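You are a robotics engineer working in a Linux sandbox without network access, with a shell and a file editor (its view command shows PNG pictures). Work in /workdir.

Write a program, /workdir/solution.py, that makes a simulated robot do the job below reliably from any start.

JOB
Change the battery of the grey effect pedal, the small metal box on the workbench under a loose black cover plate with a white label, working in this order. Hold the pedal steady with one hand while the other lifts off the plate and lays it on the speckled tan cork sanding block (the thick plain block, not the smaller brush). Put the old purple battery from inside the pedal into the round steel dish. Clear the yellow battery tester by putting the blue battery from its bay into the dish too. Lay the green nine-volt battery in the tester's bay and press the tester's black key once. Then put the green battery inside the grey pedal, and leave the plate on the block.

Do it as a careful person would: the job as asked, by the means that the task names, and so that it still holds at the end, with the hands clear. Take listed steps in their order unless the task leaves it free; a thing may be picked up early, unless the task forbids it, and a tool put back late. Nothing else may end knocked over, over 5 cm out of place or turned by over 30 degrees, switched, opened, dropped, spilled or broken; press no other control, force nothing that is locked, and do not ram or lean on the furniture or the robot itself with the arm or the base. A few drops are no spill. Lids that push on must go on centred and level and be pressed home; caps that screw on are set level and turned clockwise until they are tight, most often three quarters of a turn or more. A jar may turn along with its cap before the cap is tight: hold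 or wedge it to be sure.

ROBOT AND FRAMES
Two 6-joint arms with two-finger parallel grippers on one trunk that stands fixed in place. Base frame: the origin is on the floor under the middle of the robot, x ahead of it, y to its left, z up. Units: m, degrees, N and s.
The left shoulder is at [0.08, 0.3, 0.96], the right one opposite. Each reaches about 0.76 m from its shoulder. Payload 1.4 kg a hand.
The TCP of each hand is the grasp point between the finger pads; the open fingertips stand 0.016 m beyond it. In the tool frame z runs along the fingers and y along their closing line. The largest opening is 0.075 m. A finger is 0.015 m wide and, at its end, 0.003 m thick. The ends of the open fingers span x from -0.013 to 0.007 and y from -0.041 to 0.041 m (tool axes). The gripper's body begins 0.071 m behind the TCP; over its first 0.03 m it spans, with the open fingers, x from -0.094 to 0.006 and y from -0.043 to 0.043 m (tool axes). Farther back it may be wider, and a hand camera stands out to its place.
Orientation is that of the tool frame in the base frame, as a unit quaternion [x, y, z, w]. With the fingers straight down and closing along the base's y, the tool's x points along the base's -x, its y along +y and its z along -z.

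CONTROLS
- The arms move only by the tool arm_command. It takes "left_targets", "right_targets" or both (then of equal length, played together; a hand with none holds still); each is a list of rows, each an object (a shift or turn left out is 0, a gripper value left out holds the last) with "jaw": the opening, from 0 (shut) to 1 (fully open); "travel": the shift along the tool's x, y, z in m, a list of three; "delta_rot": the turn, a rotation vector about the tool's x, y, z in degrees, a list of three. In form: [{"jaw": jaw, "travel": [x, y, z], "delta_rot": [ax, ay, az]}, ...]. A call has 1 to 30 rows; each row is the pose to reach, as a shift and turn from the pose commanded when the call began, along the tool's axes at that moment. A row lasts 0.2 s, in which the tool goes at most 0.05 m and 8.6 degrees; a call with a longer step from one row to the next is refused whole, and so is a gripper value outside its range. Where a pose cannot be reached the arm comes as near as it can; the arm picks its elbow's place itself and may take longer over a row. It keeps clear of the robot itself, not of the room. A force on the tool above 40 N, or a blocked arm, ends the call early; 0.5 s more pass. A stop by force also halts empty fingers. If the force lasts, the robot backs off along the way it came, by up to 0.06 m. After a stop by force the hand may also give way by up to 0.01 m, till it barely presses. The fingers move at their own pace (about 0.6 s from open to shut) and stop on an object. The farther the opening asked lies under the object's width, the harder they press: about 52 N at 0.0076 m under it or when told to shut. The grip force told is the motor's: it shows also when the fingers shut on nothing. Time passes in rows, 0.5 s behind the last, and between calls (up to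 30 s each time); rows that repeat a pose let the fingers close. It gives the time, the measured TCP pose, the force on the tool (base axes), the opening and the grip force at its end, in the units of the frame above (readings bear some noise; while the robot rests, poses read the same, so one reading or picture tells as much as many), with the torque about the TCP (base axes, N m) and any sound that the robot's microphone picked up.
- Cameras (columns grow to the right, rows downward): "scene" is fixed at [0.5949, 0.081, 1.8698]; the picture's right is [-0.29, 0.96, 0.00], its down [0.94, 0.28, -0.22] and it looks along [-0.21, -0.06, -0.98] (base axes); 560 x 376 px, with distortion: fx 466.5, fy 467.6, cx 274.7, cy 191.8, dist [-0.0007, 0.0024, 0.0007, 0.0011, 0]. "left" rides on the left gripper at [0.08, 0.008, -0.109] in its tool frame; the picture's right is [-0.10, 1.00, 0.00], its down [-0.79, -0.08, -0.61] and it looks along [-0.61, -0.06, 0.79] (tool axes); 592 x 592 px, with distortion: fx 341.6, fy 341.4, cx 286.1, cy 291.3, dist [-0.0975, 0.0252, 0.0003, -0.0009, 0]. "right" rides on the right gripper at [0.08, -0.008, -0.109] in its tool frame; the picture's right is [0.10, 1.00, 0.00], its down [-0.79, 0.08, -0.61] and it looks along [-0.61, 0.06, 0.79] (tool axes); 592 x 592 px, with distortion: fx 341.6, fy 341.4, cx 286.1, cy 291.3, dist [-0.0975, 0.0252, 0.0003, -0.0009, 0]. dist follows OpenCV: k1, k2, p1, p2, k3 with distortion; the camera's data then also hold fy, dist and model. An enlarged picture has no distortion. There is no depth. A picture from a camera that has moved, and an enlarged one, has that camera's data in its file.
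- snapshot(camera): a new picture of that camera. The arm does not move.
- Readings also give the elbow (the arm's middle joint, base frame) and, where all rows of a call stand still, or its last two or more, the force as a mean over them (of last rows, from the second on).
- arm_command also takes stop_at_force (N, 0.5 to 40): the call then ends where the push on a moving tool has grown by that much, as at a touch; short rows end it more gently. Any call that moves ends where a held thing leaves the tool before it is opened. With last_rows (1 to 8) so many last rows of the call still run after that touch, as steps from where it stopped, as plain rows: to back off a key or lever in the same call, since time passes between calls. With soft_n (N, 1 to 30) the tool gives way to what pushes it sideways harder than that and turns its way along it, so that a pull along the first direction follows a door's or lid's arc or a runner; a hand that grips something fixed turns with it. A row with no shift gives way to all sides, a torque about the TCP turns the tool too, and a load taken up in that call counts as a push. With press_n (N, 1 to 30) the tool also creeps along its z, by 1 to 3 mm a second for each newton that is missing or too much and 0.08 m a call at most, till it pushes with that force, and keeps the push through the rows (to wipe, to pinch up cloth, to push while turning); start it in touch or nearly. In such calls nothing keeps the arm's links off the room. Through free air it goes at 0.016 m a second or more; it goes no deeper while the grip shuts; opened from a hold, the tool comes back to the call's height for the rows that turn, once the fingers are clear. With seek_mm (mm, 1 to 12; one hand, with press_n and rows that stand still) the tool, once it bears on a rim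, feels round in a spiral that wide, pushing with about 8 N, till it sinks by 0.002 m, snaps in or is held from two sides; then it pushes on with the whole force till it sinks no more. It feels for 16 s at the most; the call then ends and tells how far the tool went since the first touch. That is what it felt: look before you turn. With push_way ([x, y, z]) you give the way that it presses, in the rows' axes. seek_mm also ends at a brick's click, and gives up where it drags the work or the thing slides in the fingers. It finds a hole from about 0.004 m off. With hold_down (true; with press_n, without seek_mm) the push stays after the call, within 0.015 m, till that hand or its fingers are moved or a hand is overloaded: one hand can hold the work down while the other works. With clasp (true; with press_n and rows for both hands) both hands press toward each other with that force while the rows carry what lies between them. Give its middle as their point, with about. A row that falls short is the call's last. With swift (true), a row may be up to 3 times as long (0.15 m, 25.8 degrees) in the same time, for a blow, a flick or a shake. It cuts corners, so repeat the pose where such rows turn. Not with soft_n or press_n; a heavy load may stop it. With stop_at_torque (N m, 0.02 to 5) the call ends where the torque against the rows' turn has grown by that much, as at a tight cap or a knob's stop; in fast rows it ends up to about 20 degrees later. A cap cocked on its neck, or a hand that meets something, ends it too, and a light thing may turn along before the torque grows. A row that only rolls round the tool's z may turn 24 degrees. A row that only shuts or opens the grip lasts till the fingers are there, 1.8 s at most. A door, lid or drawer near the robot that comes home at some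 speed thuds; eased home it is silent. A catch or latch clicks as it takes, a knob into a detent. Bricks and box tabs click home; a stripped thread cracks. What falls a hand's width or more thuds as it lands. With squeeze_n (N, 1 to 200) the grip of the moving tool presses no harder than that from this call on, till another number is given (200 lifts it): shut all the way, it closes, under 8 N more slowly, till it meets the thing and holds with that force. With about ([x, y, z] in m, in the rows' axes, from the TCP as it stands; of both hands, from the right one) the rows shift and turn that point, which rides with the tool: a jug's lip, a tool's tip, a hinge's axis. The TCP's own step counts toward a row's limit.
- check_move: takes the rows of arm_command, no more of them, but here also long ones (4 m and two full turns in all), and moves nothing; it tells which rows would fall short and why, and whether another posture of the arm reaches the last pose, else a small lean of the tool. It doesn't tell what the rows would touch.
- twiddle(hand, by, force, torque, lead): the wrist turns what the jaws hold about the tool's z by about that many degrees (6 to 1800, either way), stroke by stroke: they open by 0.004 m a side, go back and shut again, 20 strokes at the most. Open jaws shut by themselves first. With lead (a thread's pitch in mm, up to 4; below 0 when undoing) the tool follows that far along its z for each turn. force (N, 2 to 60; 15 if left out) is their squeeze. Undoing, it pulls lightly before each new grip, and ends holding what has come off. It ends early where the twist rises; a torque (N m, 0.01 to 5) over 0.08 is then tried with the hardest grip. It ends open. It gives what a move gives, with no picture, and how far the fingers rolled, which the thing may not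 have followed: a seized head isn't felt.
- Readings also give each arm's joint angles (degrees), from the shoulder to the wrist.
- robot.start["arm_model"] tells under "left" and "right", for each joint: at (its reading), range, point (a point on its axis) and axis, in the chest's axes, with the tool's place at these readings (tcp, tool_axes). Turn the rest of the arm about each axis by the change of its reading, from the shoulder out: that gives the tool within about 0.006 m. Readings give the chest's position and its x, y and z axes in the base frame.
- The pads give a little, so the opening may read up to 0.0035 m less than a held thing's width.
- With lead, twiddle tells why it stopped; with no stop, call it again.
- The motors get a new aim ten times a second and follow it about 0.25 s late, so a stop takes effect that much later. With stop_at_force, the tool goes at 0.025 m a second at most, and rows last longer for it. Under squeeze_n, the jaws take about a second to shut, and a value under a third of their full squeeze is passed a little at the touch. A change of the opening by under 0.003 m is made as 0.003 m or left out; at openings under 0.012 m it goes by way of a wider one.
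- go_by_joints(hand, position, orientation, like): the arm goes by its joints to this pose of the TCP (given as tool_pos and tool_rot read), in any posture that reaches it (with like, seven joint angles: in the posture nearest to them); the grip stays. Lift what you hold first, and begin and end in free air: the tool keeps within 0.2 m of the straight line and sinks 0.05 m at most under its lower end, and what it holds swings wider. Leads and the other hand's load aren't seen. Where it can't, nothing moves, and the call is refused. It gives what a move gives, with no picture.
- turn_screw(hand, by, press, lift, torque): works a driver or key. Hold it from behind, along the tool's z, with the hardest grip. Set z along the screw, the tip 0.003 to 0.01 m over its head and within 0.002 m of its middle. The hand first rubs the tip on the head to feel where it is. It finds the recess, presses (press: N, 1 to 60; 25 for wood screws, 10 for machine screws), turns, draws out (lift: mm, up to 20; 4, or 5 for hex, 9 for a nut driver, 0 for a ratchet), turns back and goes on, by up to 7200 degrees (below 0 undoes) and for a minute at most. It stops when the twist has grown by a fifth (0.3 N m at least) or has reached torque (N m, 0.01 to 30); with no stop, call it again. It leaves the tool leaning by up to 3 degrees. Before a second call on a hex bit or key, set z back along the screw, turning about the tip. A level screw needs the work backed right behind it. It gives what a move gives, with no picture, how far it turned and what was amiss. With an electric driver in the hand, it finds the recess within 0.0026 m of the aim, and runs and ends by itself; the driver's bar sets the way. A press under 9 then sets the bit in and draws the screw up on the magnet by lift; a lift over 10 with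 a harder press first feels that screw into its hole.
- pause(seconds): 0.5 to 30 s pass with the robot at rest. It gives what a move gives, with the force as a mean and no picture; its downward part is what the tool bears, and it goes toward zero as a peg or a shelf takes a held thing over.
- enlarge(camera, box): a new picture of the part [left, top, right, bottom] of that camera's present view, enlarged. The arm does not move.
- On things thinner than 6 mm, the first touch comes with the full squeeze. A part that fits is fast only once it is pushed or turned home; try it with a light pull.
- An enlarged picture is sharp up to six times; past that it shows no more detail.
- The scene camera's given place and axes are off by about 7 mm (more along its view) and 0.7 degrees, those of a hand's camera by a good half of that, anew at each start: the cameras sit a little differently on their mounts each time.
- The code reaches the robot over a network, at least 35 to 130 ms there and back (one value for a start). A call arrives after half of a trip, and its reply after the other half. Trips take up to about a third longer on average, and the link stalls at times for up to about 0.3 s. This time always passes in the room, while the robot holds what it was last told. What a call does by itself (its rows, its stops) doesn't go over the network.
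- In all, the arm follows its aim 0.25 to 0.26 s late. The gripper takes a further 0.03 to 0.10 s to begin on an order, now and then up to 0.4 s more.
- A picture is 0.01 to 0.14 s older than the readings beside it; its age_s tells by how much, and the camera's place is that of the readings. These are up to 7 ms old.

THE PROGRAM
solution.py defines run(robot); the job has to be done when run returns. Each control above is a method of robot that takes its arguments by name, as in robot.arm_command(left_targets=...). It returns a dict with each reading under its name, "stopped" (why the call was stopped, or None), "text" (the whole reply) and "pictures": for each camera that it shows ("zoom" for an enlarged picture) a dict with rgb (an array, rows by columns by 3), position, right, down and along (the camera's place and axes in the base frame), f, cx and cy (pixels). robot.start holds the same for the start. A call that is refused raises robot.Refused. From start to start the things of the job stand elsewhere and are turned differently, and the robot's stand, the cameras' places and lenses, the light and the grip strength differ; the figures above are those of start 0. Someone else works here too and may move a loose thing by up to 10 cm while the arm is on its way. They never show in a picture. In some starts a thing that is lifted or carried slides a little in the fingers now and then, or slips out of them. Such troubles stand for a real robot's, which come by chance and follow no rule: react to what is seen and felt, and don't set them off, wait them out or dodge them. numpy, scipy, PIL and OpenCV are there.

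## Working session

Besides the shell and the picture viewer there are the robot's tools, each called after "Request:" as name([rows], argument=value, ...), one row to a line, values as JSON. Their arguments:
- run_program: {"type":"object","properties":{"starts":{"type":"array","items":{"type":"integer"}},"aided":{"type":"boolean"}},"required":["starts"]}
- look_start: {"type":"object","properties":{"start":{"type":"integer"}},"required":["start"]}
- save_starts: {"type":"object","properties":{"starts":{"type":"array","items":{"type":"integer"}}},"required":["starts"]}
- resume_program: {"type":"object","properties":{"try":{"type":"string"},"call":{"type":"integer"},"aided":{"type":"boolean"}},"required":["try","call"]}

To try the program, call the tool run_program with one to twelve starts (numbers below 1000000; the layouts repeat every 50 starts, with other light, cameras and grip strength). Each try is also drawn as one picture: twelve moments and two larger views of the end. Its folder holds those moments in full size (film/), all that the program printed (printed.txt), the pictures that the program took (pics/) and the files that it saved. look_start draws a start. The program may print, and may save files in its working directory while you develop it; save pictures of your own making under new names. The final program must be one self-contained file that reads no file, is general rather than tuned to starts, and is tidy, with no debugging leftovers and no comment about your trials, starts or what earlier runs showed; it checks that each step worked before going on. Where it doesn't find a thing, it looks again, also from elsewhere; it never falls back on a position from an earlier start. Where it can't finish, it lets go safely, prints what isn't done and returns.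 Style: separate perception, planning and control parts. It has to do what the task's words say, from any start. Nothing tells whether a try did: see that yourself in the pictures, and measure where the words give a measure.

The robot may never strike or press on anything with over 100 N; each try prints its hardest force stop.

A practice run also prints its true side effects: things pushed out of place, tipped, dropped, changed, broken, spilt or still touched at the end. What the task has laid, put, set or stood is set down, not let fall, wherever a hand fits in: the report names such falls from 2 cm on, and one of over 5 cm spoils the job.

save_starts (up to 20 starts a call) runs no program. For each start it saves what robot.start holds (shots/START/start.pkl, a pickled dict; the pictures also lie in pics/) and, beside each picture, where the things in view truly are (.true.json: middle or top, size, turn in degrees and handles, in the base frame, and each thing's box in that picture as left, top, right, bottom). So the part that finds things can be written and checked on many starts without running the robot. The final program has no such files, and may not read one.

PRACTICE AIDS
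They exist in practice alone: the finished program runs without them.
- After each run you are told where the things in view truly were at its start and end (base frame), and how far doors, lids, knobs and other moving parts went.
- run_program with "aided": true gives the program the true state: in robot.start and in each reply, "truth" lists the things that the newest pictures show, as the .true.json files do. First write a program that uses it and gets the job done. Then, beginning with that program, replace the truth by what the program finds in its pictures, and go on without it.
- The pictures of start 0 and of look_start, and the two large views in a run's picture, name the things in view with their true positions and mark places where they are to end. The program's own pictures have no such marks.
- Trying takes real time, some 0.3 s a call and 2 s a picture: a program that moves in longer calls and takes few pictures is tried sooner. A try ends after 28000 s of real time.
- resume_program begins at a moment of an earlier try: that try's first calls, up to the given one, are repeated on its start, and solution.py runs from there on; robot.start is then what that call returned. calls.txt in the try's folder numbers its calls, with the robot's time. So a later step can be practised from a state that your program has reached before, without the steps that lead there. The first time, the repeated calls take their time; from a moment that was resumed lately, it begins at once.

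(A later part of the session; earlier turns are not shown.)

```bash
cd /workdir; cat src/10_geometry.py src/20_shapes.py
```

```text
import collections
import functools
import heapq
import itertools
import math

import cv2
import numpy as np
from scipy.spatial.transform import Rotation

# ======================================================================================
# Geometry
# ======================================================================================

MM = 0.001
BENCH = 0.88
OPENING = 0.075
X, Y, Z = np.eye(3)
FINGERS_DOWN = np.diag([-1.0, 1.0, -1.0])


def turn(axis, degrees):
    return Rotation.from_rotvec(np.asarray(axis, float) * math.radians(degrees)).as_matrix()


def rotvec(matrix):
    return Rotation.from_matrix(matrix).as_rotvec()


def unit(v):
    return v / np.maximum(np.linalg.norm(v, axis=-1, keepdims=True), 1e-12)


def wrap(degrees, period=360.0):
    return (degrees + period / 2) % period - period / 2


def lean(yaw, pitch, roll=0.0):
    """Tool axes: fingers down, rolled sideways, swung ahead by pitch, all turned by yaw."""
    return turn(Z, yaw) @ turn(Y, -pitch) @ turn(X, roll) @ FINGERS_DOWN


class Pose:
    """A rigid placement, or an array of them; `a @ b` chains two and `a(points)` maps points."""

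    def __init__(self, p=(0.0, 0.0, 0.0), R=np.eye(3)):
        self.p, self.R = np.array(p, float), np.array(R, float)

    @staticmethod
    def stack(poses):
        return Pose(np.reshape([pose.p for pose in poses], (-1, 3)),
                    np.reshape([pose.R for pose in poses], (-1, 3, 3)))

    def __getitem__(self, index):
        return Pose(self.p[index], self.R[index])

    def __matmul__(self, other):
        return Pose(self.p + (self.R @ other.p[..., None])[..., 0], self.R @ other.R)

    def __call__(self, points):
        return np.asarray(points, float) @ self.R.T + self.p

    def inverse(self):
        return Pose(-self.R.T @ self.p, self.R.T)

    def local(self, points):
        return (np.asarray(points, float) - self.p) @ self.R

    def shifted(self, by):
        return Pose(self.p + by, self.R)

    def raised(self, by):
        return self.shifted(Z * by)

    def nudged(self, twist):
        """Shifted by twist[:3] and turned about its own origin by twist[3:] (base axes)."""
        return Pose(self.p + twist[:3], Rotation.from_rotvec(twist[3:]).as_matrix() @ self.R)

    def twist_to(self, other):
        return np.r_[other.p - self.p, rotvec(other.R @ self.R.T)]

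    def toward(self, other, share):
        return self.nudged(self.twist_to(other) * share)

    def gap(self, other):
        """Distance and angle (degrees) to another pose."""
        twist = self.twist_to(other)
        return np.linalg.norm(twist[:3]), math.degrees(np.linalg.norm(twist[3:]))

    @property
    def yaw(self):
        return math.degrees(math.atan2(self.R[1, 0], self.R[0, 0]))


def spread(shift, degrees, lift=None, tilt=None):
    """Covariance of a twist; height and tilt may have spreads of their own."""
    lift, tilt = shift if lift is None else lift, degrees if tilt is None else tilt
    return np.diag(np.r_[shift, shift, lift, np.radians([tilt, tilt, degrees])] ** 2 + 1e-14)


# ======================================================================================
# Shapes of the things and of the hand (mm, about each thing's middle)
# ======================================================================================

def _chroma(weights):
    return lambda rgb: 3 * (rgb @ np.float32(weights)) / (rgb.sum(-1) + 45)


def _light(rgb):
    return rgb.mean(-1) / (0.35 * rgb.mean() + 35)


# Picture channels, each scaled so that a clear edge is a step of about 1.
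CHANNELS = {
    "light": _light,
    "cork": lambda rgb: cv2.morphologyEx(_light(rgb), cv2.MORPH_CLOSE,
                                         cv2.getStructuringElement(cv2.MORPH_ELLIPSE, (7, 7))),
    "backdrop": lambda rgb: (2 * rgb[..., 0] - rgb[..., 2]) / (0.7 * rgb.mean() + 70),
    "warm": _chroma([2.0, 0.0, -2.0]),
    "yellow": _chroma([0.0, 2.0, -2.0]),
    "green": _chroma([-1.0, 1.3, -0.3]),
    "blue": _chroma([-0.7, -0.3, 1.0]),
    "purple": _chroma([0.4, -1.8, 1.4]),
}
CHANNEL_NAMES = list(CHANNELS)


# The floor of the tester's bay, the top of its key, and the floor of the pedal's compartment.
BAY, KEY, COMPARTMENT = np.array([(-26, -18, 1), (35, -18.2, 18), (29, 0, -8)]) * MM


def within(xs, ys):
    return lambda x, y: (x >= xs[0]) & (x <= xs[1]) & (y >= ys[0]) & (y <= ys[1])


def around(half_x, half_y):
    return within((-half_x, half_x), (-half_y, half_y))


def disc(radius):
    return lambda x, y: np.hypot(x, y) <= radius


class Shape:
    """What a thing looks like (edges, patches on its top) and the room that it takes (boxes)."""

    STEP = 3.0

    def __init__(self, period=180):
        """`period`: the turn (degrees) after which the top view is about the same again."""
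        self.rows, self.patches, self.boxes, self.period = [], [], [], period

    def edge(self, a, b, face, side, channel, sign, radius=None):
        a, b = np.array(a, float), np.array(b, float)
        count = max(1, round(np.linalg.norm(b - a) / self.STEP))
        for share in (np.arange(count) + 0.5) / count:
            self.rows.append(np.r_[(a + (b - a) * share) * MM, unit(b - a), face, side,
                                   -1.0 if radius is None else radius * MM,
                                   CHANNEL_NAMES.index(channel), sign])
        return self

    def line(self, a, b, z, channel, sign):
        """A level line; the channel changes by `sign` from its left to its right."""
        side = unit(np.array([b[1] - a[1], a[0] - b[0], 0.0]))
        return self.edge((*a, z), (*b, z), Z, side, channel, sign)

    def rectangle(self, xs, ys, z, channel, sign, corner=1.0):
        """A level rectangle; the channel changes by `sign` from inside to outside."""
        corners = np.array([(xs[0], ys[0]), (xs[1], ys[0]), (xs[1], ys[1]), (xs[0], ys[1])], float)
        for a, b in zip(corners, np.roll(corners, -1, 0)):
            self.line(a + unit(b - a) * corner, b - unit(b - a) * corner, z, channel, sign)
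        return self

    def circle(self, x, y, z, radius, channel, sign):
        count = int(np.clip(2 * np.pi * radius / self.STEP, 10, 90))
        angles = np.linspace(0, 2 * np.pi, count + 1)
        ring = np.c_[x + radius * np.cos(angles), y + radius * np.sin(angles)]
        for a, b in zip(ring, ring[1:]):
            self.line(a, b, z, channel, sign)
        return self

    def outline(self, xs, ys, zs, radius, channel, sign, corner=None):
        """The silhouette of a box with rounded edges (`corner`: radius of the upright ones)."""
        limits, axes = np.array([xs, ys, zs], float), np.eye(3)
        corner = radius if corner is None else corner
        for k in range(3):
            i, j = (k + 1) % 3, (k + 2) % 3
            r, trim = (corner, radius) if k == 2 else (radius, corner)
            for si, sj in itertools.product((-1, 1), repeat=2):
                a = np.zeros(3)
                a[i], a[j] = limits[i, int(si > 0)] - si * r, limits[j, int(sj > 0)] - sj * r
                self.edge(a + axes[k] * (limits[k, 0] + trim), a + axes[k] * (limits[k, 1] - trim),
                           axes[i] * si, axes[j] * sj, channel, sign, r)
        return self

    def patch(self, look, weight, area, hole=None):
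        """Part of the top view that has (weight > 0) or lacks a look; areas test x, y."""
        self.patches.append((look, weight, area, hole or (lambda x, y: x != x)))
        return self

    def box(self, xs, ys, zs):
        self.boxes.append(np.array([xs, ys, zs], float).T * MM)
        return self

    def done(self):
        self.rows = np.array(self.rows)
        boxes = np.array(self.boxes).reshape(-1, 2, 3)
        self.middles, self.halves = boxes.mean(1), (boxes[:, 1] - boxes[:, 0]) / 2
        self.extent = np.abs(boxes).max((0, 1), initial=0)
        grid = np.array(list(itertools.product(np.linspace(-1, 1, 9), np.linspace(-1, 1, 5), (-1, 1))))
        self.balls = np.c_[grid * self.extent, np.zeros(len(grid))]
        return self

    def distance(self, points):
        """Signed distance of points (in the thing's frame) from its solid parts."""
        over = np.abs(points[:, None] - self.middles) - self.halves
        return (np.linalg.norm(np.maximum(over, 0), axis=2) + np.minimum(over.max(2), 0)).min(1)

    def blocks(self, eye, points):
        """Which of the sight lines from eye to points pass through the solid parts."""
        ray = (points - eye)[:, None]
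        ray = np.where(np.abs(ray) < 1e-9, 1e-9, ray)
        core = np.maximum(self.halves - 1.2 * MM, 0.2 * MM)
        a, b = (self.middles - core - eye) / ray, (self.middles + core - eye) / ray
        enter, leave = np.minimum(a, b).max(2), np.maximum(a, b).min(2)
        return ((enter < leave) & (enter > 0) & (enter < 1)).any(1)


class DishShape(Shape):
    RIM, FLOOR, TOP, BOTTOM = 75.0, 67.0, 21.0, -19.0

    def distance(self, points):
        flat = np.c_[np.hypot(points[:, 0], points[:, 1]), points[:, 2]] / MM
        nearest = []
        for a, b in (((0, self.BOTTOM), (self.FLOOR, self.BOTTOM)),
                     ((self.FLOOR, self.BOTTOM), (self.RIM, self.TOP))):
            a, way = np.array(a), np.subtract(b, a)
            share = np.clip((flat - a) @ way / (way @ way), 0, 1)
            nearest.append(np.linalg.norm(flat - a - share[:, None] * way, axis=1))
        return (np.min(nearest, 0) - 1.5) * MM

    def blocks(self, eye, points):
        heights = np.linspace(self.BOTTOM + 1, self.TOP - 1, 12) * MM
        share = (heights - eye[2]) / np.minimum(points[:, 2:] - eye[2], -1e-6)
        reach = np.linalg.norm(eye[:2] + share[..., None] * (points - eye)[:, None, :2], axis=2)
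        inside = reach < np.linspace(self.FLOOR + 1.5, self.RIM + 0.5, 12) * MM
        return (inside & (share < 1)).any(1) & (~inside & (share < 1)).any(1)


def plate_shape():
    shape = Shape().rectangle((-35, 35), (-15.7, 15.7), 2.8, "light", -1)
    for s in (1, -1):
        shape.line((-50 * s, -34.8 * s), (50 * s, -34.8 * s), 1.8, "light", 1)
        shape.line((58.8 * s, -25.5 * s), (58.8 * s, 25.5 * s), 1.8, "light", 1)
    for sx, sy in itertools.product((1, -1), repeat=2):
        shape.circle(54.8 * sx, 30.8 * sy, 1.5, 1.6, "light", 1)
    shape.patch("dark", 0.7, around(56, 32), around(38, 19)).patch("dark", -0.5, around(33, 13))
    shape.patch("pale", 0.3, around(33, 13)).patch("dark", -0.3, around(70, 46), around(62, 38))
    return shape.box((-60, 60), (-36, 36), (-1.5, 1.5)).done()


def pedal_shape():
    shape = Shape().outline((-61, 61), (-37, 37), (-11, 24), 0.8, "warm", 1, corner=5)
    shape.rectangle((-58, 58), (-34, 34), 24, "light", 1, corner=4)
    for s in (1, -1):
        shape.box(sorted((58 * s, 61 * s)), (-37, 37), (-11, 24))
        shape.box((-61, 61), sorted((34 * s, 37 * s)), (-11, 24))
    shape.patch("wood", -1, around(59, 35)).patch("wood", 1, around(78, 54), around(66, 42))
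    shape.box((-32, -16), (-43, -37), (-10, 6))
    return shape.box((-61, 61), (-37, 37), (-11, -8)).box((-55, 55), (-31, 31), (-24, -11)).done()


def tester_shape():
    shape = Shape(360).rectangle((-48.5, 1.5), (8.6, 30.6), 13.6, "light", -1)
    shape.rectangle((-51.8, 4.8), (6.1, 33), 13.4, "yellow", 1, corner=2)
    shape.circle(35, -18.2, 17, 7.8, "yellow", 1)
    shape.outline((-59.6, 60.1), (-40.3, 39.7), (-11, 13), 2.5, "yellow", -1)
    # Along the bay and the key the case is lower than its overall box.
    shape.rows = [r for r in shape.rows if r[12] < 0 or r[1] > 0 or r[2] < 0]
    shape.patch("yellow", 1, around(58, 38), within((-56, 6), (-36, 34)))
    shape.patch("yellow", -0.5, within((-50, 3), (7, 32)))
    shape.patch("yellow", -0.7, around(72, 52), around(63, 43))
    shape.box((-60, 60), (-40, 40), (-13, 1)).box((-60, 60), (-1, 40), (1, 13))
    shape.box((1, 60), (-35, -1), (1, 13)).box((27, 43), (-26, -10), (13, 18))
    return shape.box((-60, 18), (-40, -35), (1, 9)).box((-60, -55), (-35, -1), (1, 9)).done()


def block_shape():
    shape = Shape().rectangle((-54.5, 54.5), (-30.5, 30.5), 14, "cork", -1, corner=4)
    shape.patch("speckled", 1, around(52, 28)).patch("speckled", -1, around(70, 46), around(59, 35))
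    return shape.box((-55, 55), (-31, 31), (-15, 15)).done()


def dish_shape():
    shape = DishShape(1).circle(0, 0, DishShape.TOP, DishShape.RIM + 0.5, "warm", 1)
    shape.patch("pale", 1, disc(72)).patch("pale", -1, disc(92), disc(78))
    return shape.box((-75, 75), (-75, 75), (-21, 21)).done()


def battery_shape(colour):
    """The terminals are at the +x end, the print on the +z face."""
    shape = Shape().outline((-24, 21), (-13, 13), (-8.5, 8.5), 2.0, colour, -1)
    shape.patch(colour, 1.3, within((-23, 20), (-12, 12)))
    shape.patch(colour, -1.3, within((-34, 31), (-23, 23)), within((-26, 23), (-15, 15)))
    return shape.box((-24, 24), (-13, 13), (-8.5, 8.5)).done()


def fingers_shape(opening):
    """The outlines of both fingertips as the hand's camera sees them, in the tool frame."""
    shape = Shape()
    shape.STEP = 1.2
    for s in (1, -1):
        def at(x, y, z):
            return x, s * (opening / MM / 2 + y), z
        for a, b, side in ((at(6.5, 3.2, 13), at(6.5, 6.8, -12), s * Y),
                           (at(6.0, 0.3, 15.8), at(6.0, 2.5, 15.8), Z),
                           (at(5.0, 0, 16), at(-4, 0, 16), -s * Y),
                           (at(-6, 0, 15), at(-28, 0.5, -9), -s * Y)):
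            shape.edge(a, b, X, side, "backdrop", 1)
    return shape.done()
```

```bash
cd /workdir; cat src/30_vision.py src/32_search.py
```

```text
# ======================================================================================
# Perception: pictures, and fitting shapes to them
# ======================================================================================

# How well the pose of a thing is known: from afar, from close by, after a touch, after a fall.
ROUGH, FINE = spread(4 * MM, 4, 0.2 * MM, 0), spread(0.8 * MM, 0.8, 0.2 * MM, 0)
TOUCHED, TUMBLED = spread(3 * MM, 4, 0.5 * MM, 0.5), spread(4 * MM, 8, 3 * MM, 10)


class View:
    """One picture with its lens, and the pose at which its camera is believed to be."""

    def __init__(self, picture):
        self.rgb = np.float32(picture["rgb"])
        axes = np.array([picture["right"], picture["down"], picture["along"]]).T
        self.pose = Pose(picture["position"], Rotation.from_matrix(axes).as_matrix())
        self.focal = np.array([picture["f"], picture.get("fy", picture["f"])])
        self.centre = np.array([picture["cx"], picture["cy"]])
        self.dist = picture.get("dist", np.zeros(5))
        self.size = np.array(self.rgb.shape[1::-1])
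        self.covered = np.zeros(self.rgb.shape[:2], bool)
        self._cache = {}

    def project(self, points, pose=None):
        local = (pose or self.pose).local(points)
        depth = np.maximum(local[..., 2], 1e-3)
        x, y = np.clip(local[..., 0] / depth, -1e3, 1e3), np.clip(local[..., 1] / depth, -1e3, 1e3)
        k1, k2, p1, p2, k3 = self.dist
        r = np.minimum(x * x + y * y, 2.5)
        gain = 1 + r * (k1 + r * (k2 + r * k3))
        bent = (x * gain + 2 * p1 * x * y + p2 * (r + 2 * x * x),
                y * gain + 2 * p2 * x * y + p1 * (r + 2 * y * y))
        return np.stack(bent, -1) * self.focal + self.centre

    def shows(self, pixels, border=4):
        inside = ((pixels > border) & (pixels < self.size - 1 - border)).all(-1)
        u, v = np.moveaxis(np.clip(pixels, 0, self.size - 1).astype(int), -1, 0)
        return inside & ~self.covered[v, u]

    def cover(self, points, radii):
        """Mark the hull of these balls as hidden."""
        depth = self.pose.local(points)[:, 2]
        ahead = depth > 0.02
        if ahead.any():
            ring = np.exp(1j * np.arange(8) * np.pi / 4).view(float).reshape(-1, 2)
            rims = (self.project(points[ahead])[:, None]
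                    + ring * (radii[ahead] * self.focal[0] / depth[ahead])[:, None, None])
            hull = cv2.convexHull(np.int32(np.clip(rims, -5000, 5000)).reshape(-1, 2))
            cv2.fillConvexPoly(self.covered.view(np.uint8), hull, 1)

    def channel(self, name):
        if name not in self._cache:
            self._cache[name] = np.float32(CHANNELS[name](cv2.GaussianBlur(self.rgb, (0, 0), 0.7)))
        return self._cache[name]

    def sample(self, image, pixels):
        pixels = np.float32(np.clip(pixels, -1e4, 1e4))
        return cv2.remap(image, pixels[..., 0], pixels[..., 1], cv2.INTER_LINEAR,
                         borderMode=cv2.BORDER_REPLICATE)

    def response(self, channel, sector, shrink):
        """How much of an edge faces the way of `sector` (of 16), in a shrunk picture."""
        key = (channel, sector, shrink)
        if key not in self._cache:
            if (channel, shrink) not in self._cache:
                small = cv2.resize(self.channel(channel), None, fx=1 / shrink, fy=1 / shrink,
                                   interpolation=cv2.INTER_AREA)
                self._cache[channel, shrink] = [cv2.Sobel(small, cv2.CV_32F, *d) / 4
                                                for d in ((1, 0), (0, 1))]
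            gx, gy = self._cache[channel, shrink]
            c, s = math.cos(sector * np.pi / 8), math.sin(sector * np.pi / 8)
            edge = np.clip((gx * c + gy * s - np.abs(gy * c - gx * s) - 0.04) / 0.45, 0, 1)
            edge = cv2.GaussianBlur(cv2.dilate(edge, np.ones((2, 2)), anchor=(0, 0)), (0, 0), 0.8)
            self._cache[key] = edge
        return self._cache[key]


class Thing:
    """A shape with the pose at which it is believed to be (None while that is unknown)."""

    def __init__(self, name, shape, pose=None):
        self.name, self.shape, self.pose = name, shape, pose
        self.doubt, self.held = ROUGH, False

    def at(self, pose):
        return Thing(self.name, self.shape, pose)


class Edges:
    """The edge samples of a thing that a camera should see."""

    def __init__(self, view, camera, thing, others=()):
        rows, pose = thing.shape.rows, thing.pose
        points = pose(rows[:, 0:3])
        tangent, face, side = (rows[:, k:k + 3] @ pose.R.T for k in (3, 6, 9))
        sight = unit(camera.p - points)
        facing, siding = (face * sight).sum(1), (side * sight).sum(1)
        rounded = rows[:, 12] >= 0
        outward = unit(np.cross(tangent, sight))
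        outward *= np.sign((outward * (face + side)).sum(1))[:, None]
        points += outward * np.maximum(rows[:, 12:13], 0)
        side = np.where(rounded[:, None], outward, side)
        pixels = view.project(points, camera)
        keep = np.where(rounded, facing * siding < 0, facing > 0.12)
        self.possible = max(1, keep.sum())
        keep &= view.shows(pixels) & (camera.local(points)[:, 2] > 0.03)
        for other in [thing, *others]:
            if other.pose is not None and keep.any():
                keep[keep] = ~other.shape.blocks(other.pose.local(camera.p),
                                                 other.pose.local(points[keep]))
        self.points, self.pixels = points[keep], pixels[keep]
        self.along = unit(view.project(self.points + tangent[keep] * 1e-4, camera) - self.pixels)
        across = view.project(self.points + side[keep] * 1e-4, camera) - self.pixels
        self.normal = self.along[:, ::-1] * [1, -1]
        self.normal *= (np.sign((self.normal * across).sum(1)) * rows[keep, 14])[:, None]
        self.channels = rows[keep, 13].astype(int)

    def __len__(self):
        return len(self.points)

    def match(self, view, reach):
        """Offset along each normal to the likeliest edge in the picture, and its strength."""
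        steps = np.arange(-math.ceil(reach) - 2.0, math.ceil(reach) + 2.5, 0.5)
        line = self.pixels[:, None] + steps[:, None] * self.normal[:, None]
        profile = np.zeros(line.shape[:2])
        for index in np.unique(self.channels):
            mine, image = self.channels == index, view.channel(CHANNEL_NAMES[index])
            profile[mine] = np.mean([view.sample(image, line[mine] + k * self.along[mine, None])
                                     for k in (-1.5, 0.0, 1.5)], 0)
        rise = profile[:, 4:] - profile[:, :-4]
        left, mid, right, steps = rise[:, :-2], rise[:, 1:-1], rise[:, 2:], steps[3:-3]
        worth = np.sqrt(np.maximum(mid, 0)) * np.exp(-0.5 * (steps / reach) ** 2)
        best = np.argmax(worth * ((mid >= left) & (mid > right)), 1)
        a, b, c = (v[np.arange(len(best)), best] for v in (left, mid, right))
        peak = (b >= a) & (b > c)
        offset = steps[best] + 0.25 * (c - a) / np.maximum(2 * b - a - c, 1e-6) * peak
        return offset, np.clip((b - 0.04) / 0.16, 0, 1) * peak


class Fit:
    """Joint fit of a camera's pose and of things' poses to the edges in one picture.

    `subjects` pairs each thing with the covariance of its pose; `others` only hide edges.
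    """

    def __init__(self, view, camera_spread, subjects, others=(), camera=None):
        self.view, self.others = view, list(others)
        self.priors = [camera or view.pose] + [thing.pose for thing, _ in subjects]
        self.spreads = [camera_spread] + [cov for _, cov in subjects]
        self.things = [thing for thing, _ in subjects]
        self.poses = list(self.priors)
        self.matched, self.seen, self.shown, self.cost = {}, {}, {}, 0.0

    @property
    def camera(self):
        return self.poses[0]

    def pose_of(self, thing):
        return self.poses[1 + self.things.index(thing)]

    def edges(self):
        placed = [thing.at(pose) for thing, pose in zip(self.things, self.poses[1:])]
        return [Edges(self.view, self.camera, thing,
                      [o for o in placed + self.others if o.name != thing.name]) for thing in placed]

    def _slopes(self, points, k):
        """Pixel motion of points on thing k for a twist of the camera and of that thing."""
        pixels = self.view.project(points, self.camera)
        shift = np.stack([(self.view.project(points + a * 1e-5, self.camera) - pixels) / 1e-5
                          for a in np.eye(3)], -1)
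        slopes = np.zeros((len(points), 2, 6 * len(self.poses)))
        for index, sign in ((0, -1), (k + 1, 1)):
            arm = (points - self.poses[index].p)[:, None]
            slopes[..., 6 * index:6 * index + 6] = sign * np.concatenate(
                [shift, np.cross(arm, shift)], -1)
        return slopes

    def _prior(self):
        weight = np.zeros((6 * len(self.poses),) * 2)
        for k, cov in enumerate(self.spreads):
            weight[6 * k:6 * k + 6, 6 * k:6 * k + 6] = np.linalg.inv(cov)
        return weight, np.concatenate([a.twist_to(b) for a, b in zip(self.priors, self.poses)])

    def _step(self, slopes, offsets, weights):
        weight, drift = self._prior()
        self.information = slopes.T @ (slopes * weights[:, None]) + weight
        step = np.linalg.solve(self.information, slopes.T @ (offsets * weights) - weight @ drift)
        self.poses = [pose.nudged(twist) for pose, twist in zip(self.poses, step.reshape(-1, 6))]

    def refine(self, reaches=(7, 5, 4, 3, 2, 1.5, 1.5)):
        for reach in reaches:
            parts = []
            for k, edges in enumerate(self.edges()):
                if len(edges):
                    offset, strength = edges.match(self.view, reach)
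                    slopes = np.einsum("ni,nij->nj", edges.normal, self._slopes(edges.points, k))
                    parts.append((slopes, offset,
                                  strength / (1 + (2 * offset / reach) ** 2) / (0.6 + 0.4 * reach) ** 2))
            if parts:
                self._step(*map(np.concatenate, zip(*parts)))
        for thing, edges in zip(self.things, self.edges()):
            good = 0.0
            if len(edges):
                offset, strength = edges.match(self.view, 2.0)
                slack = 1.0 + 0.35 * MM * self.view.focal[0] / np.linalg.norm(
                    edges.points - self.camera.p, axis=1)
                good = (strength * np.exp(-0.5 * (offset / slack) ** 2)).sum()
            self.matched[thing.name], self.seen[thing.name] = good, len(edges)
            self.shown[thing.name] = len(edges) / edges.possible
        weight, drift = self._prior()
        self.cost = drift @ weight @ drift
        return self

    def quality(self, thing):
        """The share of the thing's visible edges that the picture bears out."""
        return self.matched[thing.name] / max(self.seen[thing.name], 12)

    def search(self, draws=24, keep=3):
        """Refine from the best of several starts, each slid over the picture to fit."""
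        random = np.random.default_rng(0)
        roots = [np.linalg.cholesky(cov) for cov in self.spreads]
        edges = self.edges()
        if not sum(map(len, edges)):
            return self.refine(())
        slopes = np.concatenate([self._slopes(e.points, k) for k, e in enumerate(edges)]).mean(0)
        wander = slopes @ np.linalg.inv(self._prior()[0]) @ slopes.T
        radius = float(np.clip(3 * math.sqrt(np.linalg.eigvalsh(wander)[-1]), 8, 150))
        extent = np.ptp(np.concatenate([e.pixels for e in edges]), axis=0).max()
        shrink = int(np.clip(extent / 45, 1, 4))
        starts = []
        for draw in range(draws):
            self.poses = [prior.nudged(root @ random.normal(size=6) * (draw > 0))
                          for prior, root in zip(self.priors, roots)]
            self._slide(edges, None)
            found = self.edges()
            score, shift = self._best_shift(found, radius, shrink)
            if score > 0:
                self._slide(found, shift)
                weight, drift = self._prior()
                starts.append((score - 0.3 * drift @ weight @ drift, draw, self.poses))
        results = []
        for poses in [self.priors] + [s[2] for s in sorted(starts, reverse=True)[:keep]]:
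            self.poses = poses
            self.refine((2 * shrink + 2, 1.5 * shrink + 1.5, 4, 3, 2))
            merit = sum(self.matched.values()) - 0.25 * sum(self.seen.values()) - 0.5 * self.cost
            results.append((merit, len(results), self.poses))
        self.poses = max(results)[2]
        return self.refine((3, 2, 1.5, 1.5))

    def _slide(self, edges, shift):
        """Move the poses so that the edges land `shift` pixels on (None: where `edges` were)."""
        slopes, offsets = [], []
        for k, e in enumerate(edges):
            if len(e):
                points = e.points if shift is not None else self.poses[k + 1](
                    self.priors[k + 1].local(e.points))
                slopes.append(self._slopes(points, k))
                offsets.append(e.pixels - self.view.project(points, self.camera)
                               + (0 if shift is None else shift))
        slopes, offsets = np.concatenate(slopes), np.concatenate(offsets)
        if shift is None:
            slopes, offsets = slopes.mean(0), offsets.mean(0)
            cov = np.linalg.inv(self._prior()[0])
            step = cov @ slopes.T @ np.linalg.solve(slopes @ cov @ slopes.T + np.eye(2), offsets)
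            self.poses = [p.nudged(t) for p, t in zip(self.poses, step.reshape(-1, 6))]
        else:
            self._step(slopes.reshape(-1, slopes.shape[-1]), offsets.ravel(),
                       np.full(offsets.size, 0.1))

    def _best_shift(self, edges, radius, shrink):
        r = math.ceil(radius / shrink)
        score = np.zeros((2 * r + 1, 2 * r + 1), np.float32)
        for e in edges:
            sectors = np.round(np.arctan2(e.normal[:, 1], e.normal[:, 0]) * 8 / np.pi).astype(int) % 16
            for (u, v), sector, channel in zip((e.pixels // shrink).astype(int), sectors, e.channels):
                patch = self.view.response(CHANNEL_NAMES[channel], sector, shrink)[
                    max(v - r, 0):v + r + 1, max(u - r, 0):u + r + 1]
                top, left = max(r - v, 0), max(r - u, 0)
                score[top:top + patch.shape[0], left:left + patch.shape[1]] += patch
        v, u = np.unravel_index(score.argmax(), score.shape)
        return float(score[v, u]), np.array([u - r, v - r], float) * shrink


# ======================================================================================
# Perception: finding a thing anywhere on the bench
# ======================================================================================

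def ramp(values, low, high):
    return np.clip((values - low) / (high - low), 0, 1)


class Overhead:
    """A picture redrawn as a map of a level plane (rows along x, columns along y)."""

    CORNER, CELLS, CELL = np.array([0.20, -0.48]), (260, 480), 2 * MM

    def __init__(self, view, camera, z):
        fine = np.stack(np.indices(2 * np.array(self.CELLS)), -1) * self.CELL / 2 + self.CORNER
        points = np.concatenate([fine - self.CELL / 4, np.full(fine.shape[:2] + (1,), z)], -1)
        pixels = view.project(points, camera)
        sight = unit(points - camera.p)
        self.valid = view.shows(pixels) & (sight @ camera.R[:, 2] > 0.3) & (sight[..., 2] < -0.2)
        self.rgb, self.z = view.sample(view.rgb, pixels), z
        self._looks = {}

    def _coarse(self, image):
        return cv2.resize(np.float32(image), self.CELLS[::-1], interpolation=cv2.INTER_AREA)

    def look(self, name):
        """How much each cell has of a look, from 0 to 1."""
        if name not in self._looks:
            self._looks[name] = self._coarse(self._look(name) * self.valid)
        return self._looks[name]

    def _look(self, name):
        if name == "valid":
            return self.valid
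        rgb = cv2.GaussianBlur(self.rgb, (0, 0), 1.0)
        if name in ("green", "blue", "purple"):
            return ramp(CHANNELS[name](rgb), 0.07, 0.3)
        warm, yellow, light = CHANNELS["warm"](rgb), CHANNELS["yellow"](rgb), rgb.mean(-1)
        bench = self.valid & (warm > 0.5)
        if not bench.any():
            return np.zeros_like(light)
        wood_warm, wood_yellow, wood_light = (np.median(v[bench]) for v in (warm, yellow, light))
        tan, light = ramp(warm / wood_warm, 0.45, 0.7), light / wood_light
        if name == "yellow":
            return ramp(yellow - wood_yellow, 0.35, 0.7)
        if name == "wood":
            return tan * ramp(yellow - wood_yellow, 0.7, 0.35)
        if name == "dark":
            return ramp(light, 0.9, 0.65) * (1 - tan)
        if name == "pale":
            return ramp(light, 0.55, 0.85) * (1 - tan)
        blue = cv2.GaussianBlur(self.rgb[..., 1:].mean(-1), (0, 0), 0.8) / wood_light
        bends = [np.abs(cv2.filter2D(blue, -1, np.outer(*k))) for k in itertools.permutations(
            ([0, 0, 0, 1, 0, 0, 0], [-1, 0, 0, 2, 0, 0, -1]))]
        rough = cv2.medianBlur(np.float32(cv2.blur(np.minimum(*bends), (5, 5))), 5)
        return ramp(rough / np.median(rough[bench]), 1.5, 3.5) * tan * ramp(light, 0.6, 0.9)

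    def spots(self, shape, count=4):
        """The places where the shape's patches fit best: (score, x, y, yaw), best first."""
        reach = int(np.linalg.norm(shape.extent[:2]) / self.CELL) + 12
        u, v = np.mgrid[-reach:reach + 1, -reach:reach + 1] * self.CELL / MM
        yaws = np.arange(0, shape.period, 15)
        scores = np.zeros((len(yaws), *self.CELLS), np.float32)
        for score, c, s in zip(scores, np.cos(np.radians(yaws)), np.sin(np.radians(yaws))):
            x, y = c * u + s * v, c * v - s * u
            for look, weight, area, hole in shape.patches:
                mask = np.float32(area(x, y) & ~hole(x, y))
                total, seen = (cv2.filter2D(self.look(name), -1, mask / mask.sum(),
                                            borderType=cv2.BORDER_CONSTANT) for name in (look, "valid"))
                score += weight * total / np.maximum(seen, 0.7 if weight > 0 else 0.2)
        found = []
        for _ in range(count):
            k, i, j = np.unravel_index(scores.argmax(), scores.shape)
            found.append((float(scores[k, i, j]), *(self.CORNER + self.CELL * np.array([i, j])), yaws[k]))
            near = np.hypot(*(np.indices(self.CELLS).T - (i, j)).T) * self.CELL < shape.extent[0]
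            scores[(np.abs(wrap(yaws - yaws[k], shape.period)) <= 45)[:, None, None] & near] = -1
        return found
```

```bash
cd /workdir; cat src/34_scene.py src/40_arm_model.py src/41_goals.py
```

```text
# ======================================================================================
# Perception: keeping track of the things
# ======================================================================================

class Scene:
    """Where the things of the job are believed to be."""

    def __init__(self):
        self.pedal, self.plate = Thing("pedal", pedal_shape()), Thing("plate", plate_shape())
        self.tester, self.block = Thing("tester", tester_shape()), Thing("block", block_shape())
        self.dish = Thing("dish", dish_shape())
        self.purple, self.blue, self.green = self.batteries = [
            Thing(f"{colour} battery", battery_shape(colour)) for colour in ("purple", "blue", "green")]
        self.things = [self.plate, self.pedal, self.tester, self.block, self.dish, *self.batteries]

    def standing(self, *but):
        return [t for t in self.things if t.pose is not None and not t.held and t not in but]

    def support(self, xy, *but):
        """The height of the uppermost surface at a place."""
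        heights = BENCH + np.arange(70) * MM
        column = np.c_[np.tile(xy[:2], (len(heights), 1)), heights]
        solid = [heights[t.shape.distance(t.pose.local(column)) < 0.3 * MM] for t in self.standing(*but)]
        return np.concatenate([[BENCH], *solid]).max()

    def skyline(self, xy, radius, *but):
        """The top of the tallest thing within a radius of a place."""
        tops = [BENCH]
        for thing in self.standing(*but):
            beside = np.abs(thing.pose.local([*xy[:2], thing.pose.p[2]])) - thing.shape.extent
            if np.linalg.norm(np.maximum(beside, 0)) < radius:
                tops.append(thing.pose(thing.shape.balls[:, :3])[:, 2].max())
        return max(tops)

    def settled(self, thing):
        """The pose in which a thing that was let go just over a surface comes to lie."""
        axes, half = upright(thing)
        frame = thing.pose @ axes
        return Pose((*frame.p[:2], self.support(frame.p, thing) + half[2]), turn(Z, frame.yaw)) @ axes.inverse()

    def borne_out(self, fit, thing):
        needed = 0.62 if thing in self.batteries else 0.52
        return fit.quality(thing) >= needed and fit.seen[thing.name] >= 14

    def track(self, view, camera_spread, screens=(), close=True):
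        """Match a picture with the beliefs; gives the fit and the things that it bears out.

        Only a close picture moves a belief. `screens` are further things that hide others.
        """
        others = self.standing() + list(screens)
        subjects = [t for t in self.standing() if len(Edges(view, view.pose, t, others)) >= 14
                    and not (close and np.linalg.norm(t.pose.p - view.pose.p) > 0.42)]
        poses = None
        while subjects:
            fit = Fit(view, camera_spread, [(t, t.doubt if close else t.doubt + ROUGH) for t in subjects],
                      [t for t in others if t not in subjects])
            if poses is None:
                fit.search()
            else:
                fit.poses = poses
                fit.refine((3, 2, 1.5, 1.5))
            found = [t for t in subjects if self.borne_out(fit, t)]
            if found == subjects:
                for thing in found * close:
                    thing.pose, thing.doubt = fit.pose_of(thing), FINE
                    if thing in self.batteries:
                        thing.pose = self._by_print(view, fit.camera, thing.pose)
                return fit, found
            subjects, poses = found, [fit.camera] + [fit.pose_of(t) for t in found]
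        return None, []

    def find(self, thing, view, camera, screens=()):
        """Look for a thing all over a picture; tells whether it was there."""
        others, best = self.standing(thing) + list(screens), (0, None)
        for pose, doubt in self._guesses(thing, view, camera):
            guess = thing.at(pose)
            fit = Fit(view, spread(0, 0), [(guess, doubt)], others, camera).search(draws=8, keep=2)
            merit = fit.quality(guess) * min(1, 0.7 + fit.shown[thing.name] / 2) - 0.004 * fit.cost
            if self.borne_out(fit, thing) and fit.shown[thing.name] > 0.3 and merit > best[0]:
                best = merit, fit.pose_of(guess)
        if best[1] is not None:
            thing.pose, thing.doubt = best[1], ROUGH
            if thing is self.pedal and self.plate.pose is not None and self.covered():
                self._face_open_end()
        return best[1] is not None

    def bare_places(self, view, camera):
        """Places on the bare bench, each with its distance from anything else in the picture."""
        chart = Overhead(view, camera, BENCH)
        bare = (chart.look("wood") > 0.5) | (chart.look("valid") < 0.5)
        bare = cv2.medianBlur(np.uint8(bare), 5)
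        room = cv2.distanceTransform(bare, cv2.DIST_L2, 5) * chart.CELL * (chart.look("valid") > 0.5)
        return [(chart.CORNER + chart.CELL * np.array([i, j]), room[i, j])
                for i in range(40, 200, 8) for j in range(110, 370, 8) if room[i, j] > 0.028]

    def covered(self):
        return np.linalg.norm(self.pedal.pose.local(self.plate.pose.p)[:2]) < 0.05

    def _face_open_end(self):
        if self.pedal.pose.local(self.plate.pose.p)[0] > 0:
            self.pedal.pose = self.pedal.pose @ Pose(R=turn(Z, 180))

    def _guesses(self, thing, view, camera):
        """Poses that the thing may have in a picture, each with its spread."""
        half, level = thing.shape.extent, spread(4 * MM, 6, 0.2 * MM, 0)
        if thing.pose is not None:
            yield thing.pose, thing.doubt + spread(6 * MM, 6, 0, 0)
        elif thing is self.pedal and self.plate.pose is not None:
            under = Pose([*self.plate.pose.p[:2], BENCH + half[2]], turn(Z, self.plate.pose.yaw))
            for x in (-24, 0, 24):
                yield under @ Pose(X * x * MM), spread(8 * MM, 3, 0.2 * MM, 0)
        loose = thing in self.batteries or (thing is self.plate and self.pedal.pose is not None)
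        floor = BENCH + (0.01 if loose else 2 * self.pedal.shape.extent[2] * (thing is self.plate))
        top = floor + 2 * half[2]
        for score, x, y, yaw in Overhead(view, camera, top).spots(thing.shape):
            if score < 0.25:
                break
            if not loose:
                yield Pose((x, y, top - half[2]), turn(Z, yaw)), level
                continue
            sight = np.array([x, y, top]) - camera.p
            ray = camera.p + np.outer((np.arange(0.95, BENCH - MM, -2 * MM) + half[2] - camera.p[2])
                                      / sight[2], sight)
            middle = next(p for p in ray if p[2] - half[2] <= self.support(p, thing) + 1.1 * MM)
            floor = self.support(middle, thing)
            yield Pose((*middle[:2], floor + half[2]), turn(Z, yaw)), level
            if thing in self.batteries:
                yield Pose((*middle[:2], floor + half[1]), turn(Z, yaw) @ turn(X, 90)), level

    @staticmethod
    def _by_print(view, camera, pose):
        """A battery's pose, turned end for end if the print on its face says so."""
        if pose.R[:, 2] @ unit(camera.p - pose.p) < 0.3:
            return pose
        word = np.array([(x, y, 8.5) for x in (-16, -14, -12, -10, 9, 11, 13) for y in (3, 4.5, 6)]) * MM
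        flip = Pose(X * -3 * MM, turn(Z, 180))
        pixels = np.array([view.project(p(word), camera) for p in (pose, pose @ flip)])
        shown = view.shows(pixels).all(0)
        if shown.sum() < 8:
            return pose
        here, there = view.sample(view.rgb.min(-1), pixels[:, shown]).mean(1)
        return pose @ flip if there > 1.15 * here else pose


class Calibration:
    """Where a tool truly is: offsets of the joints and a twist, learned from its camera."""

    def __init__(self, model):
        self.model, self.state, self.last = model, np.zeros(12), None
        self.cov = np.zeros((12, 12))
        self.cov[:6, :6] = np.diag(np.square([0.3, 0.7, 0.9, 1.3, 1.3, 2.0]))
        self.cov[6:, 6:] = spread(11 * MM, 1.0, 6 * MM)

    def pose(self, q):
        return self.model.forward(q + self.state[:6])[0].nudged(self.state[6:])

    def solve(self, poses):
        """Joint readings at which the tool truly has these poses, and their margins."""
        back = Rotation.from_rotvec(-self.state[9:]).as_matrix()
        q, margin = self.model.inverse(poses.p.reshape(-1, 3) - self.state[6:9],
                                       back @ poses.R.reshape(-1, 3, 3))
        shape = poses.p.shape[:-1]
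        return (q - self.state[:6]).reshape(*shape, 6), margin.reshape(shape)

    def _slopes(self, q, point):
        tool, slopes = self.model.slopes(q + self.state[:6])
        slopes = np.hstack([slopes, np.eye(6)])
        slopes[:3] += np.cross(slopes[3:].T, point - self.pose(q).p).T
        return slopes

    def expect(self, q, camera):
        """The spread of the camera's pose; it has grown with the way since the last picture."""
        way = 1.0 if self.last is None else min(1.0, np.linalg.norm(q - self.last) / 30)
        self.cov[6:, 6:] += spread((0.6 + 1.0 * way) * MM, 0.08 + 0.3 * way)
        self.last, slopes = q, self._slopes(q, camera.p)
        return slopes @ self.cov @ slopes.T

    def learn(self, q, fit):
        slopes = self._slopes(q, fit.priors[0].p)
        before, after = slopes @ self.cov @ slopes.T, np.linalg.inv(fit.information)[:6, :6]
        gain = self.cov @ slopes.T @ np.linalg.inv(before)
        self.state = self.state + gain @ fit.priors[0].twist_to(fit.camera)
        self.cov = self.cov - gain @ (before - after) @ gain.T


# ======================================================================================
# Planning: the arm's geometry
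# ======================================================================================

class Kinematics:
    """A turret, three pitch joints in one plane, a wrist that swings out of it, and a roll."""

    def __init__(self, model, chest):
        self.joints = [k for k, axis in enumerate(model["axis"]) if np.linalg.norm(axis) > 0.5]
        self.at = np.array(model["at"])[self.joints]
        self.limits = np.array(model["range"])[self.joints]
        self.points = chest(np.array(model["point"])[self.joints])
        self.axes = unit(np.array(model["axis"])[self.joints] @ chest.R.T)
        self.tool = chest @ Pose(model["tcp"],
                                 Rotation.from_matrix(np.array(model["tool_axes"]).T).as_matrix())
        wrist = self.points[5] + self.axes[5] * (self.axes[5] @ (self.points[4] - self.points[5]))
        self.wrist_in_tool = self.tool.local(wrist)
        outward = np.cross(self.axes[1], Z)
        shoulder, elbow, knuckle, centre = (
            complex((p - self.points[0]) @ outward, p[2]) for p in (*self.points[1:4], wrist))
        self.shoulder, self.links = shoulder, np.array([elbow - shoulder, knuckle - elbow])
        self.last_link = centre - knuckle
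        self.signs = np.array([np.sign(self.axes[0, 2]), 1, 1, 1,
                               np.sign(np.cross(self.axes[4], self.tool.R[:, 2]) @ self.axes[1]),
                               np.sign(self.axes[5] @ self.tool.R[:, 2])])
        self.pitch_at = np.angle(complex(self.tool.R[:, 2] @ outward, self.tool.R[2, 2]))
        self.zero = self._angles(self.tool.p[None], self.tool.R[None])[0][0]

    def forward(self, q):
        """The tool's pose, and a point on each joint's axis with that axis."""
        moved, points, axes = Pose(), [], []
        for point, axis, angle in zip(self.points, self.axes, q - self.at):
            points.append(moved(point))
            axes.append(moved.R @ axis)
            R = turn(axis, angle)
            moved = moved @ Pose(point - R @ point, R)
        return moved @ self.tool, np.array(points), np.array(axes)

    def slopes(self, q):
        """The tool's pose, and its twist for a degree of each joint."""
        tool, points, axes = self.forward(q)
        return tool, np.radians(np.vstack([np.cross(axes, tool.p - points).T, axes.T]))

    def _angles(self, p, R):
        wrist = p + R @ self.wrist_in_tool
        flat = (wrist - self.points[0]) * [1, 1, 0]
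        outward = unit(flat)
        normal, along = np.cross(Z, outward), R[:, :, 2]
        pitch = np.arctan2(along[:, 2], (along * outward).sum(1))
        span = (np.linalg.norm(flat, axis=1) + 1j * wrist[:, 2] - self.shoulder
                - self.last_link * np.exp(1j * (pitch - self.pitch_at)))
        a, b = np.abs(self.links)
        cosine = (np.abs(span) ** 2 + a * a - b * b) / (2 * a * np.abs(span))
        upper = a * np.exp(1j * (np.angle(span) + np.arccos(np.clip(cosine, -1, 1))))
        first, second = -np.angle(upper), -np.angle(span - upper)
        hinge = np.cross(along, normal)
        angles = np.stack([np.arctan2(outward[:, 1], outward[:, 0]), first, second - first,
                           -pitch - second, np.arcsin((along * normal).sum(1)),
                           np.arctan2((hinge * R[:, :, 1]).sum(1), -(hinge * R[:, :, 0]).sum(1))], 1)
        return np.degrees(angles), np.abs(cosine) - 1

    def inverse(self, p, R):
        """Joint angles for arrays of poses, and how many degrees each keeps from its limits."""
        angles, excess = self._angles(p, R)
        middle = self.limits.mean(1)
        q = middle + wrap(self.at + self.signs * (angles - self.zero) - middle)
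        margin = np.minimum(q - self.limits[:, 0], self.limits[:, 1] - q).min(1)
        return q, np.minimum(margin, -excess * 600)


def finger_section(z):
    """Back edge (x) and thickness of a finger at z along the tool, in mm."""
    return (np.interp(z, [-55, -48, -32, 16], [-94, -72, -49, -5]),
            np.interp(z, [-62, -14, 16], [23, 7, 3]))


@functools.lru_cache(64)
def hand_balls(opening, side):
    """Balls (x, y, z, radius) that cover a hand, in its tool frame; the fingers are points."""
    half, balls = opening / MM / 2, []
    for z in (*np.arange(16, -21, -3), -26, -33, -40, -48, -55):
        back, thick = finger_section(z)
        for x, y, s in itertools.product(np.linspace(6.5, back, 3 if z > -10 else 5),
                                         (0, thick), (1, -1)):
            balls.append((x, s * (half + y), z, 0))
    wide = max(half + 17, 32)
    balls += [(x, y, -76, 18) for x in np.linspace(-80, -8, 4) for y in np.linspace(-wide, wide, 5)]
    balls += [(-44, 0, z, 36) for z in (-115, -145, -175, -205)]
    balls += [(x, 0, -124, 12) for x in (0, 20, 40, 60)] + [(88, 8 * side, -122, 22)]
    return np.array(balls) * MM


def clearance(balls, pose, things, cap=0.03, floor=True):
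    """The least gap between balls carried at `pose` and the things or the bench."""
    points, radii = pose(balls[:, :3]), balls[:, 3]
    gap = min(cap, (points[:, 2] - radii).min() - BENCH) if floor else cap
    for thing in things:
        local = thing.pose.local(points)
        near = (np.abs(local) < thing.shape.extent + (radii + gap)[:, None]).all(1) if gap > 0 else []
        if np.any(near):
            gap = min(gap, (thing.shape.distance(local[near]) - radii[near]).min())
    return gap


def hand_shape(opening, side):
    """A hand as boxes, for the other hand to keep away from."""
    half, shape = opening / MM / 2, Shape()
    for low, high in ((-4, 16), (-24, -4), (-42, -24), (-58, -42)):
        back, thick = finger_section(low)
        shape.box((back, 6.5), (-half - thick, half + thick), (low, high))
    shape.box((-98, 10), (-max(half + 35, 50), max(half + 35, 50)), (-96, -58))
    shape.box((-85, -5), (-40, 40), (-260, -96)).box((-5, 70), (-10, 10), (-136, -112))
    return shape.box((68, 108), (8 * side - 20, 8 * side + 20), (-142, -102)).done()


# ======================================================================================
# Planning: where things are to go
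# ======================================================================================

class Goal:
    """Where a thing may be set down, in the frame of an anchor, and whether it is there.

    It may be let go tilted (degrees) or a little high (mm), at a cost.
    """

    tilts, drops, tolerance = (-16, -8, 8, 16), (0, 3, 6), 1.0 * MM

    def __init__(self, scene, anchor):
        self.scene, self.anchor, self._spots = scene, anchor, None

    def forget(self):
        self._spots = None

    def spots(self, thing):
        """Costs and poses of the thing at the moment of letting go."""
        if self._spots is None:
            costs, spots = [], []
            leans = [(0, np.eye(3))] + [(tilt, turn(axis, tilt)) for tilt in self.tilts
                                        for axis in upright(thing)[0].R.T[:2]]
            for (cost, rest), (tilt, R), drop in itertools.product(self.rests(thing), leans, self.drops):
                spot = rest @ Pose(R=R)
                costs.append(cost + (tilt / 12) ** 2 + drop / 6)
                spots.append(spot.raised(lowest(thing.shape.balls, rest) - lowest(thing.shape.balls, spot)
                                         + drop * MM))
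            self._spots = np.array(costs), Pose.stack(spots)
        return self._spots

    @staticmethod
    def lying(thing, x, y, floor, yaw):
        """The thing with the same face up as now, and its length turned by `yaw`."""
        axes, half = upright(thing)
        length = axes.R[np.argmax(np.abs(axes.R[:, :2]) @ half[:2]), :2]
        yaw -= math.degrees(math.atan2(length[1], length[0]))
        return Pose((x, y, floor + half[2]), turn(Z, yaw)) @ axes.inverse()

    def crowding(self, thing, rest, room):
        """A cost that grows as the thing comes within `room` of others."""
        gap = clearance(thing.shape.balls, self.anchor.pose @ rest,
                        self.scene.standing(thing, self.anchor), room, floor=False)
        return 2 * (1 - gap / room) ** 2 if gap > 2 * MM else np.inf

    def offset(self, thing):
        return self.anchor.pose.local(thing.pose.p)


class OnBlock(Goal):
    tilts, drops, tolerance = (-5, 5), (0,), 2.0 * MM

    def rests(self, thing):
        for yaw, x, y in itertools.product(range(0, 360, 30), (0, -10, 10), (0, -3, 3)):
            rest = self.lying(thing, x * MM, y * MM, self.anchor.shape.extent[2], yaw)
            cost = (yaw % 180 > 0) * 2.5 + abs(x) / 12 + abs(y) / 8 + self.crowding(thing, rest, 0.01)
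            if cost < np.inf:
                yield cost, rest

    def met(self, thing):
        return (np.abs(self.offset(thing) - Z * 0.0165) < [0.03, 0.018, 0.006]).all()


class InDish(Goal):
    drops, tolerance = (0,), 3 * MM

    def rests(self, thing):
        places = [(0, 0)] + [30 * MM * turn(Z, angle)[:2, 0] for angle in range(0, 360, 45)]
        for (x, y), yaw in itertools.product(places, range(0, 360, 30)):
            rest = self.lying(thing, x, y, DishShape.BOTTOM * MM, yaw)
            far = np.linalg.norm(rest(thing.shape.balls[:, :3])[:, :2], axis=1).max()
            cost = (max(0, 1 - (DishShape.FLOOR * MM - far) / 0.015) + 0.7 * (x == y == 0)
                    + self.crowding(thing, rest, 0.015))
            if cost < np.inf:
                yield cost, rest

    def met(self, thing):
        offset = self.offset(thing)
        return np.linalg.norm(offset[:2]) < DishShape.FLOOR * MM - 0.008 and offset[2] < 0.012


class InBay(Goal):
    tilts = (-7, 7)

    def rests(self, thing):
        """Best with the terminals toward the tester's contacts."""
        return [(0.0, self.lying(thing, *BAY, 0)), (9.0, self.lying(thing, *BAY, 180))]

    def met(self, thing):
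        return (np.abs(self.offset(thing) - BAY - Z * 0.0085) < [0.007, 0.007, 0.003]).all()


class InPedal(Goal):
    def rests(self, thing):
        return [(0.0, self.lying(thing, *COMPARTMENT, yaw)) for yaw in (90, -90)]

    def met(self, thing):
        return (np.abs(self.offset(thing) - Z * 0.002) < [0.05, 0.026, 0.008]).all()


class OnBench(Goal):
    """A bare place at which to change the grip or the hand."""

    tilts, drops, tolerance = (-8, 8), (0,), 3 * MM

    def __init__(self, scene, xy, yaw):
        super().__init__(scene, Thing("bench", None, Pose((*xy, BENCH))))
        self.yaw = yaw

    def resting(self, thing):
        return self.lying(thing, 0, 0, 0, self.yaw)

    def rests(self, thing):
        return [(0.0, self.resting(thing))]
```

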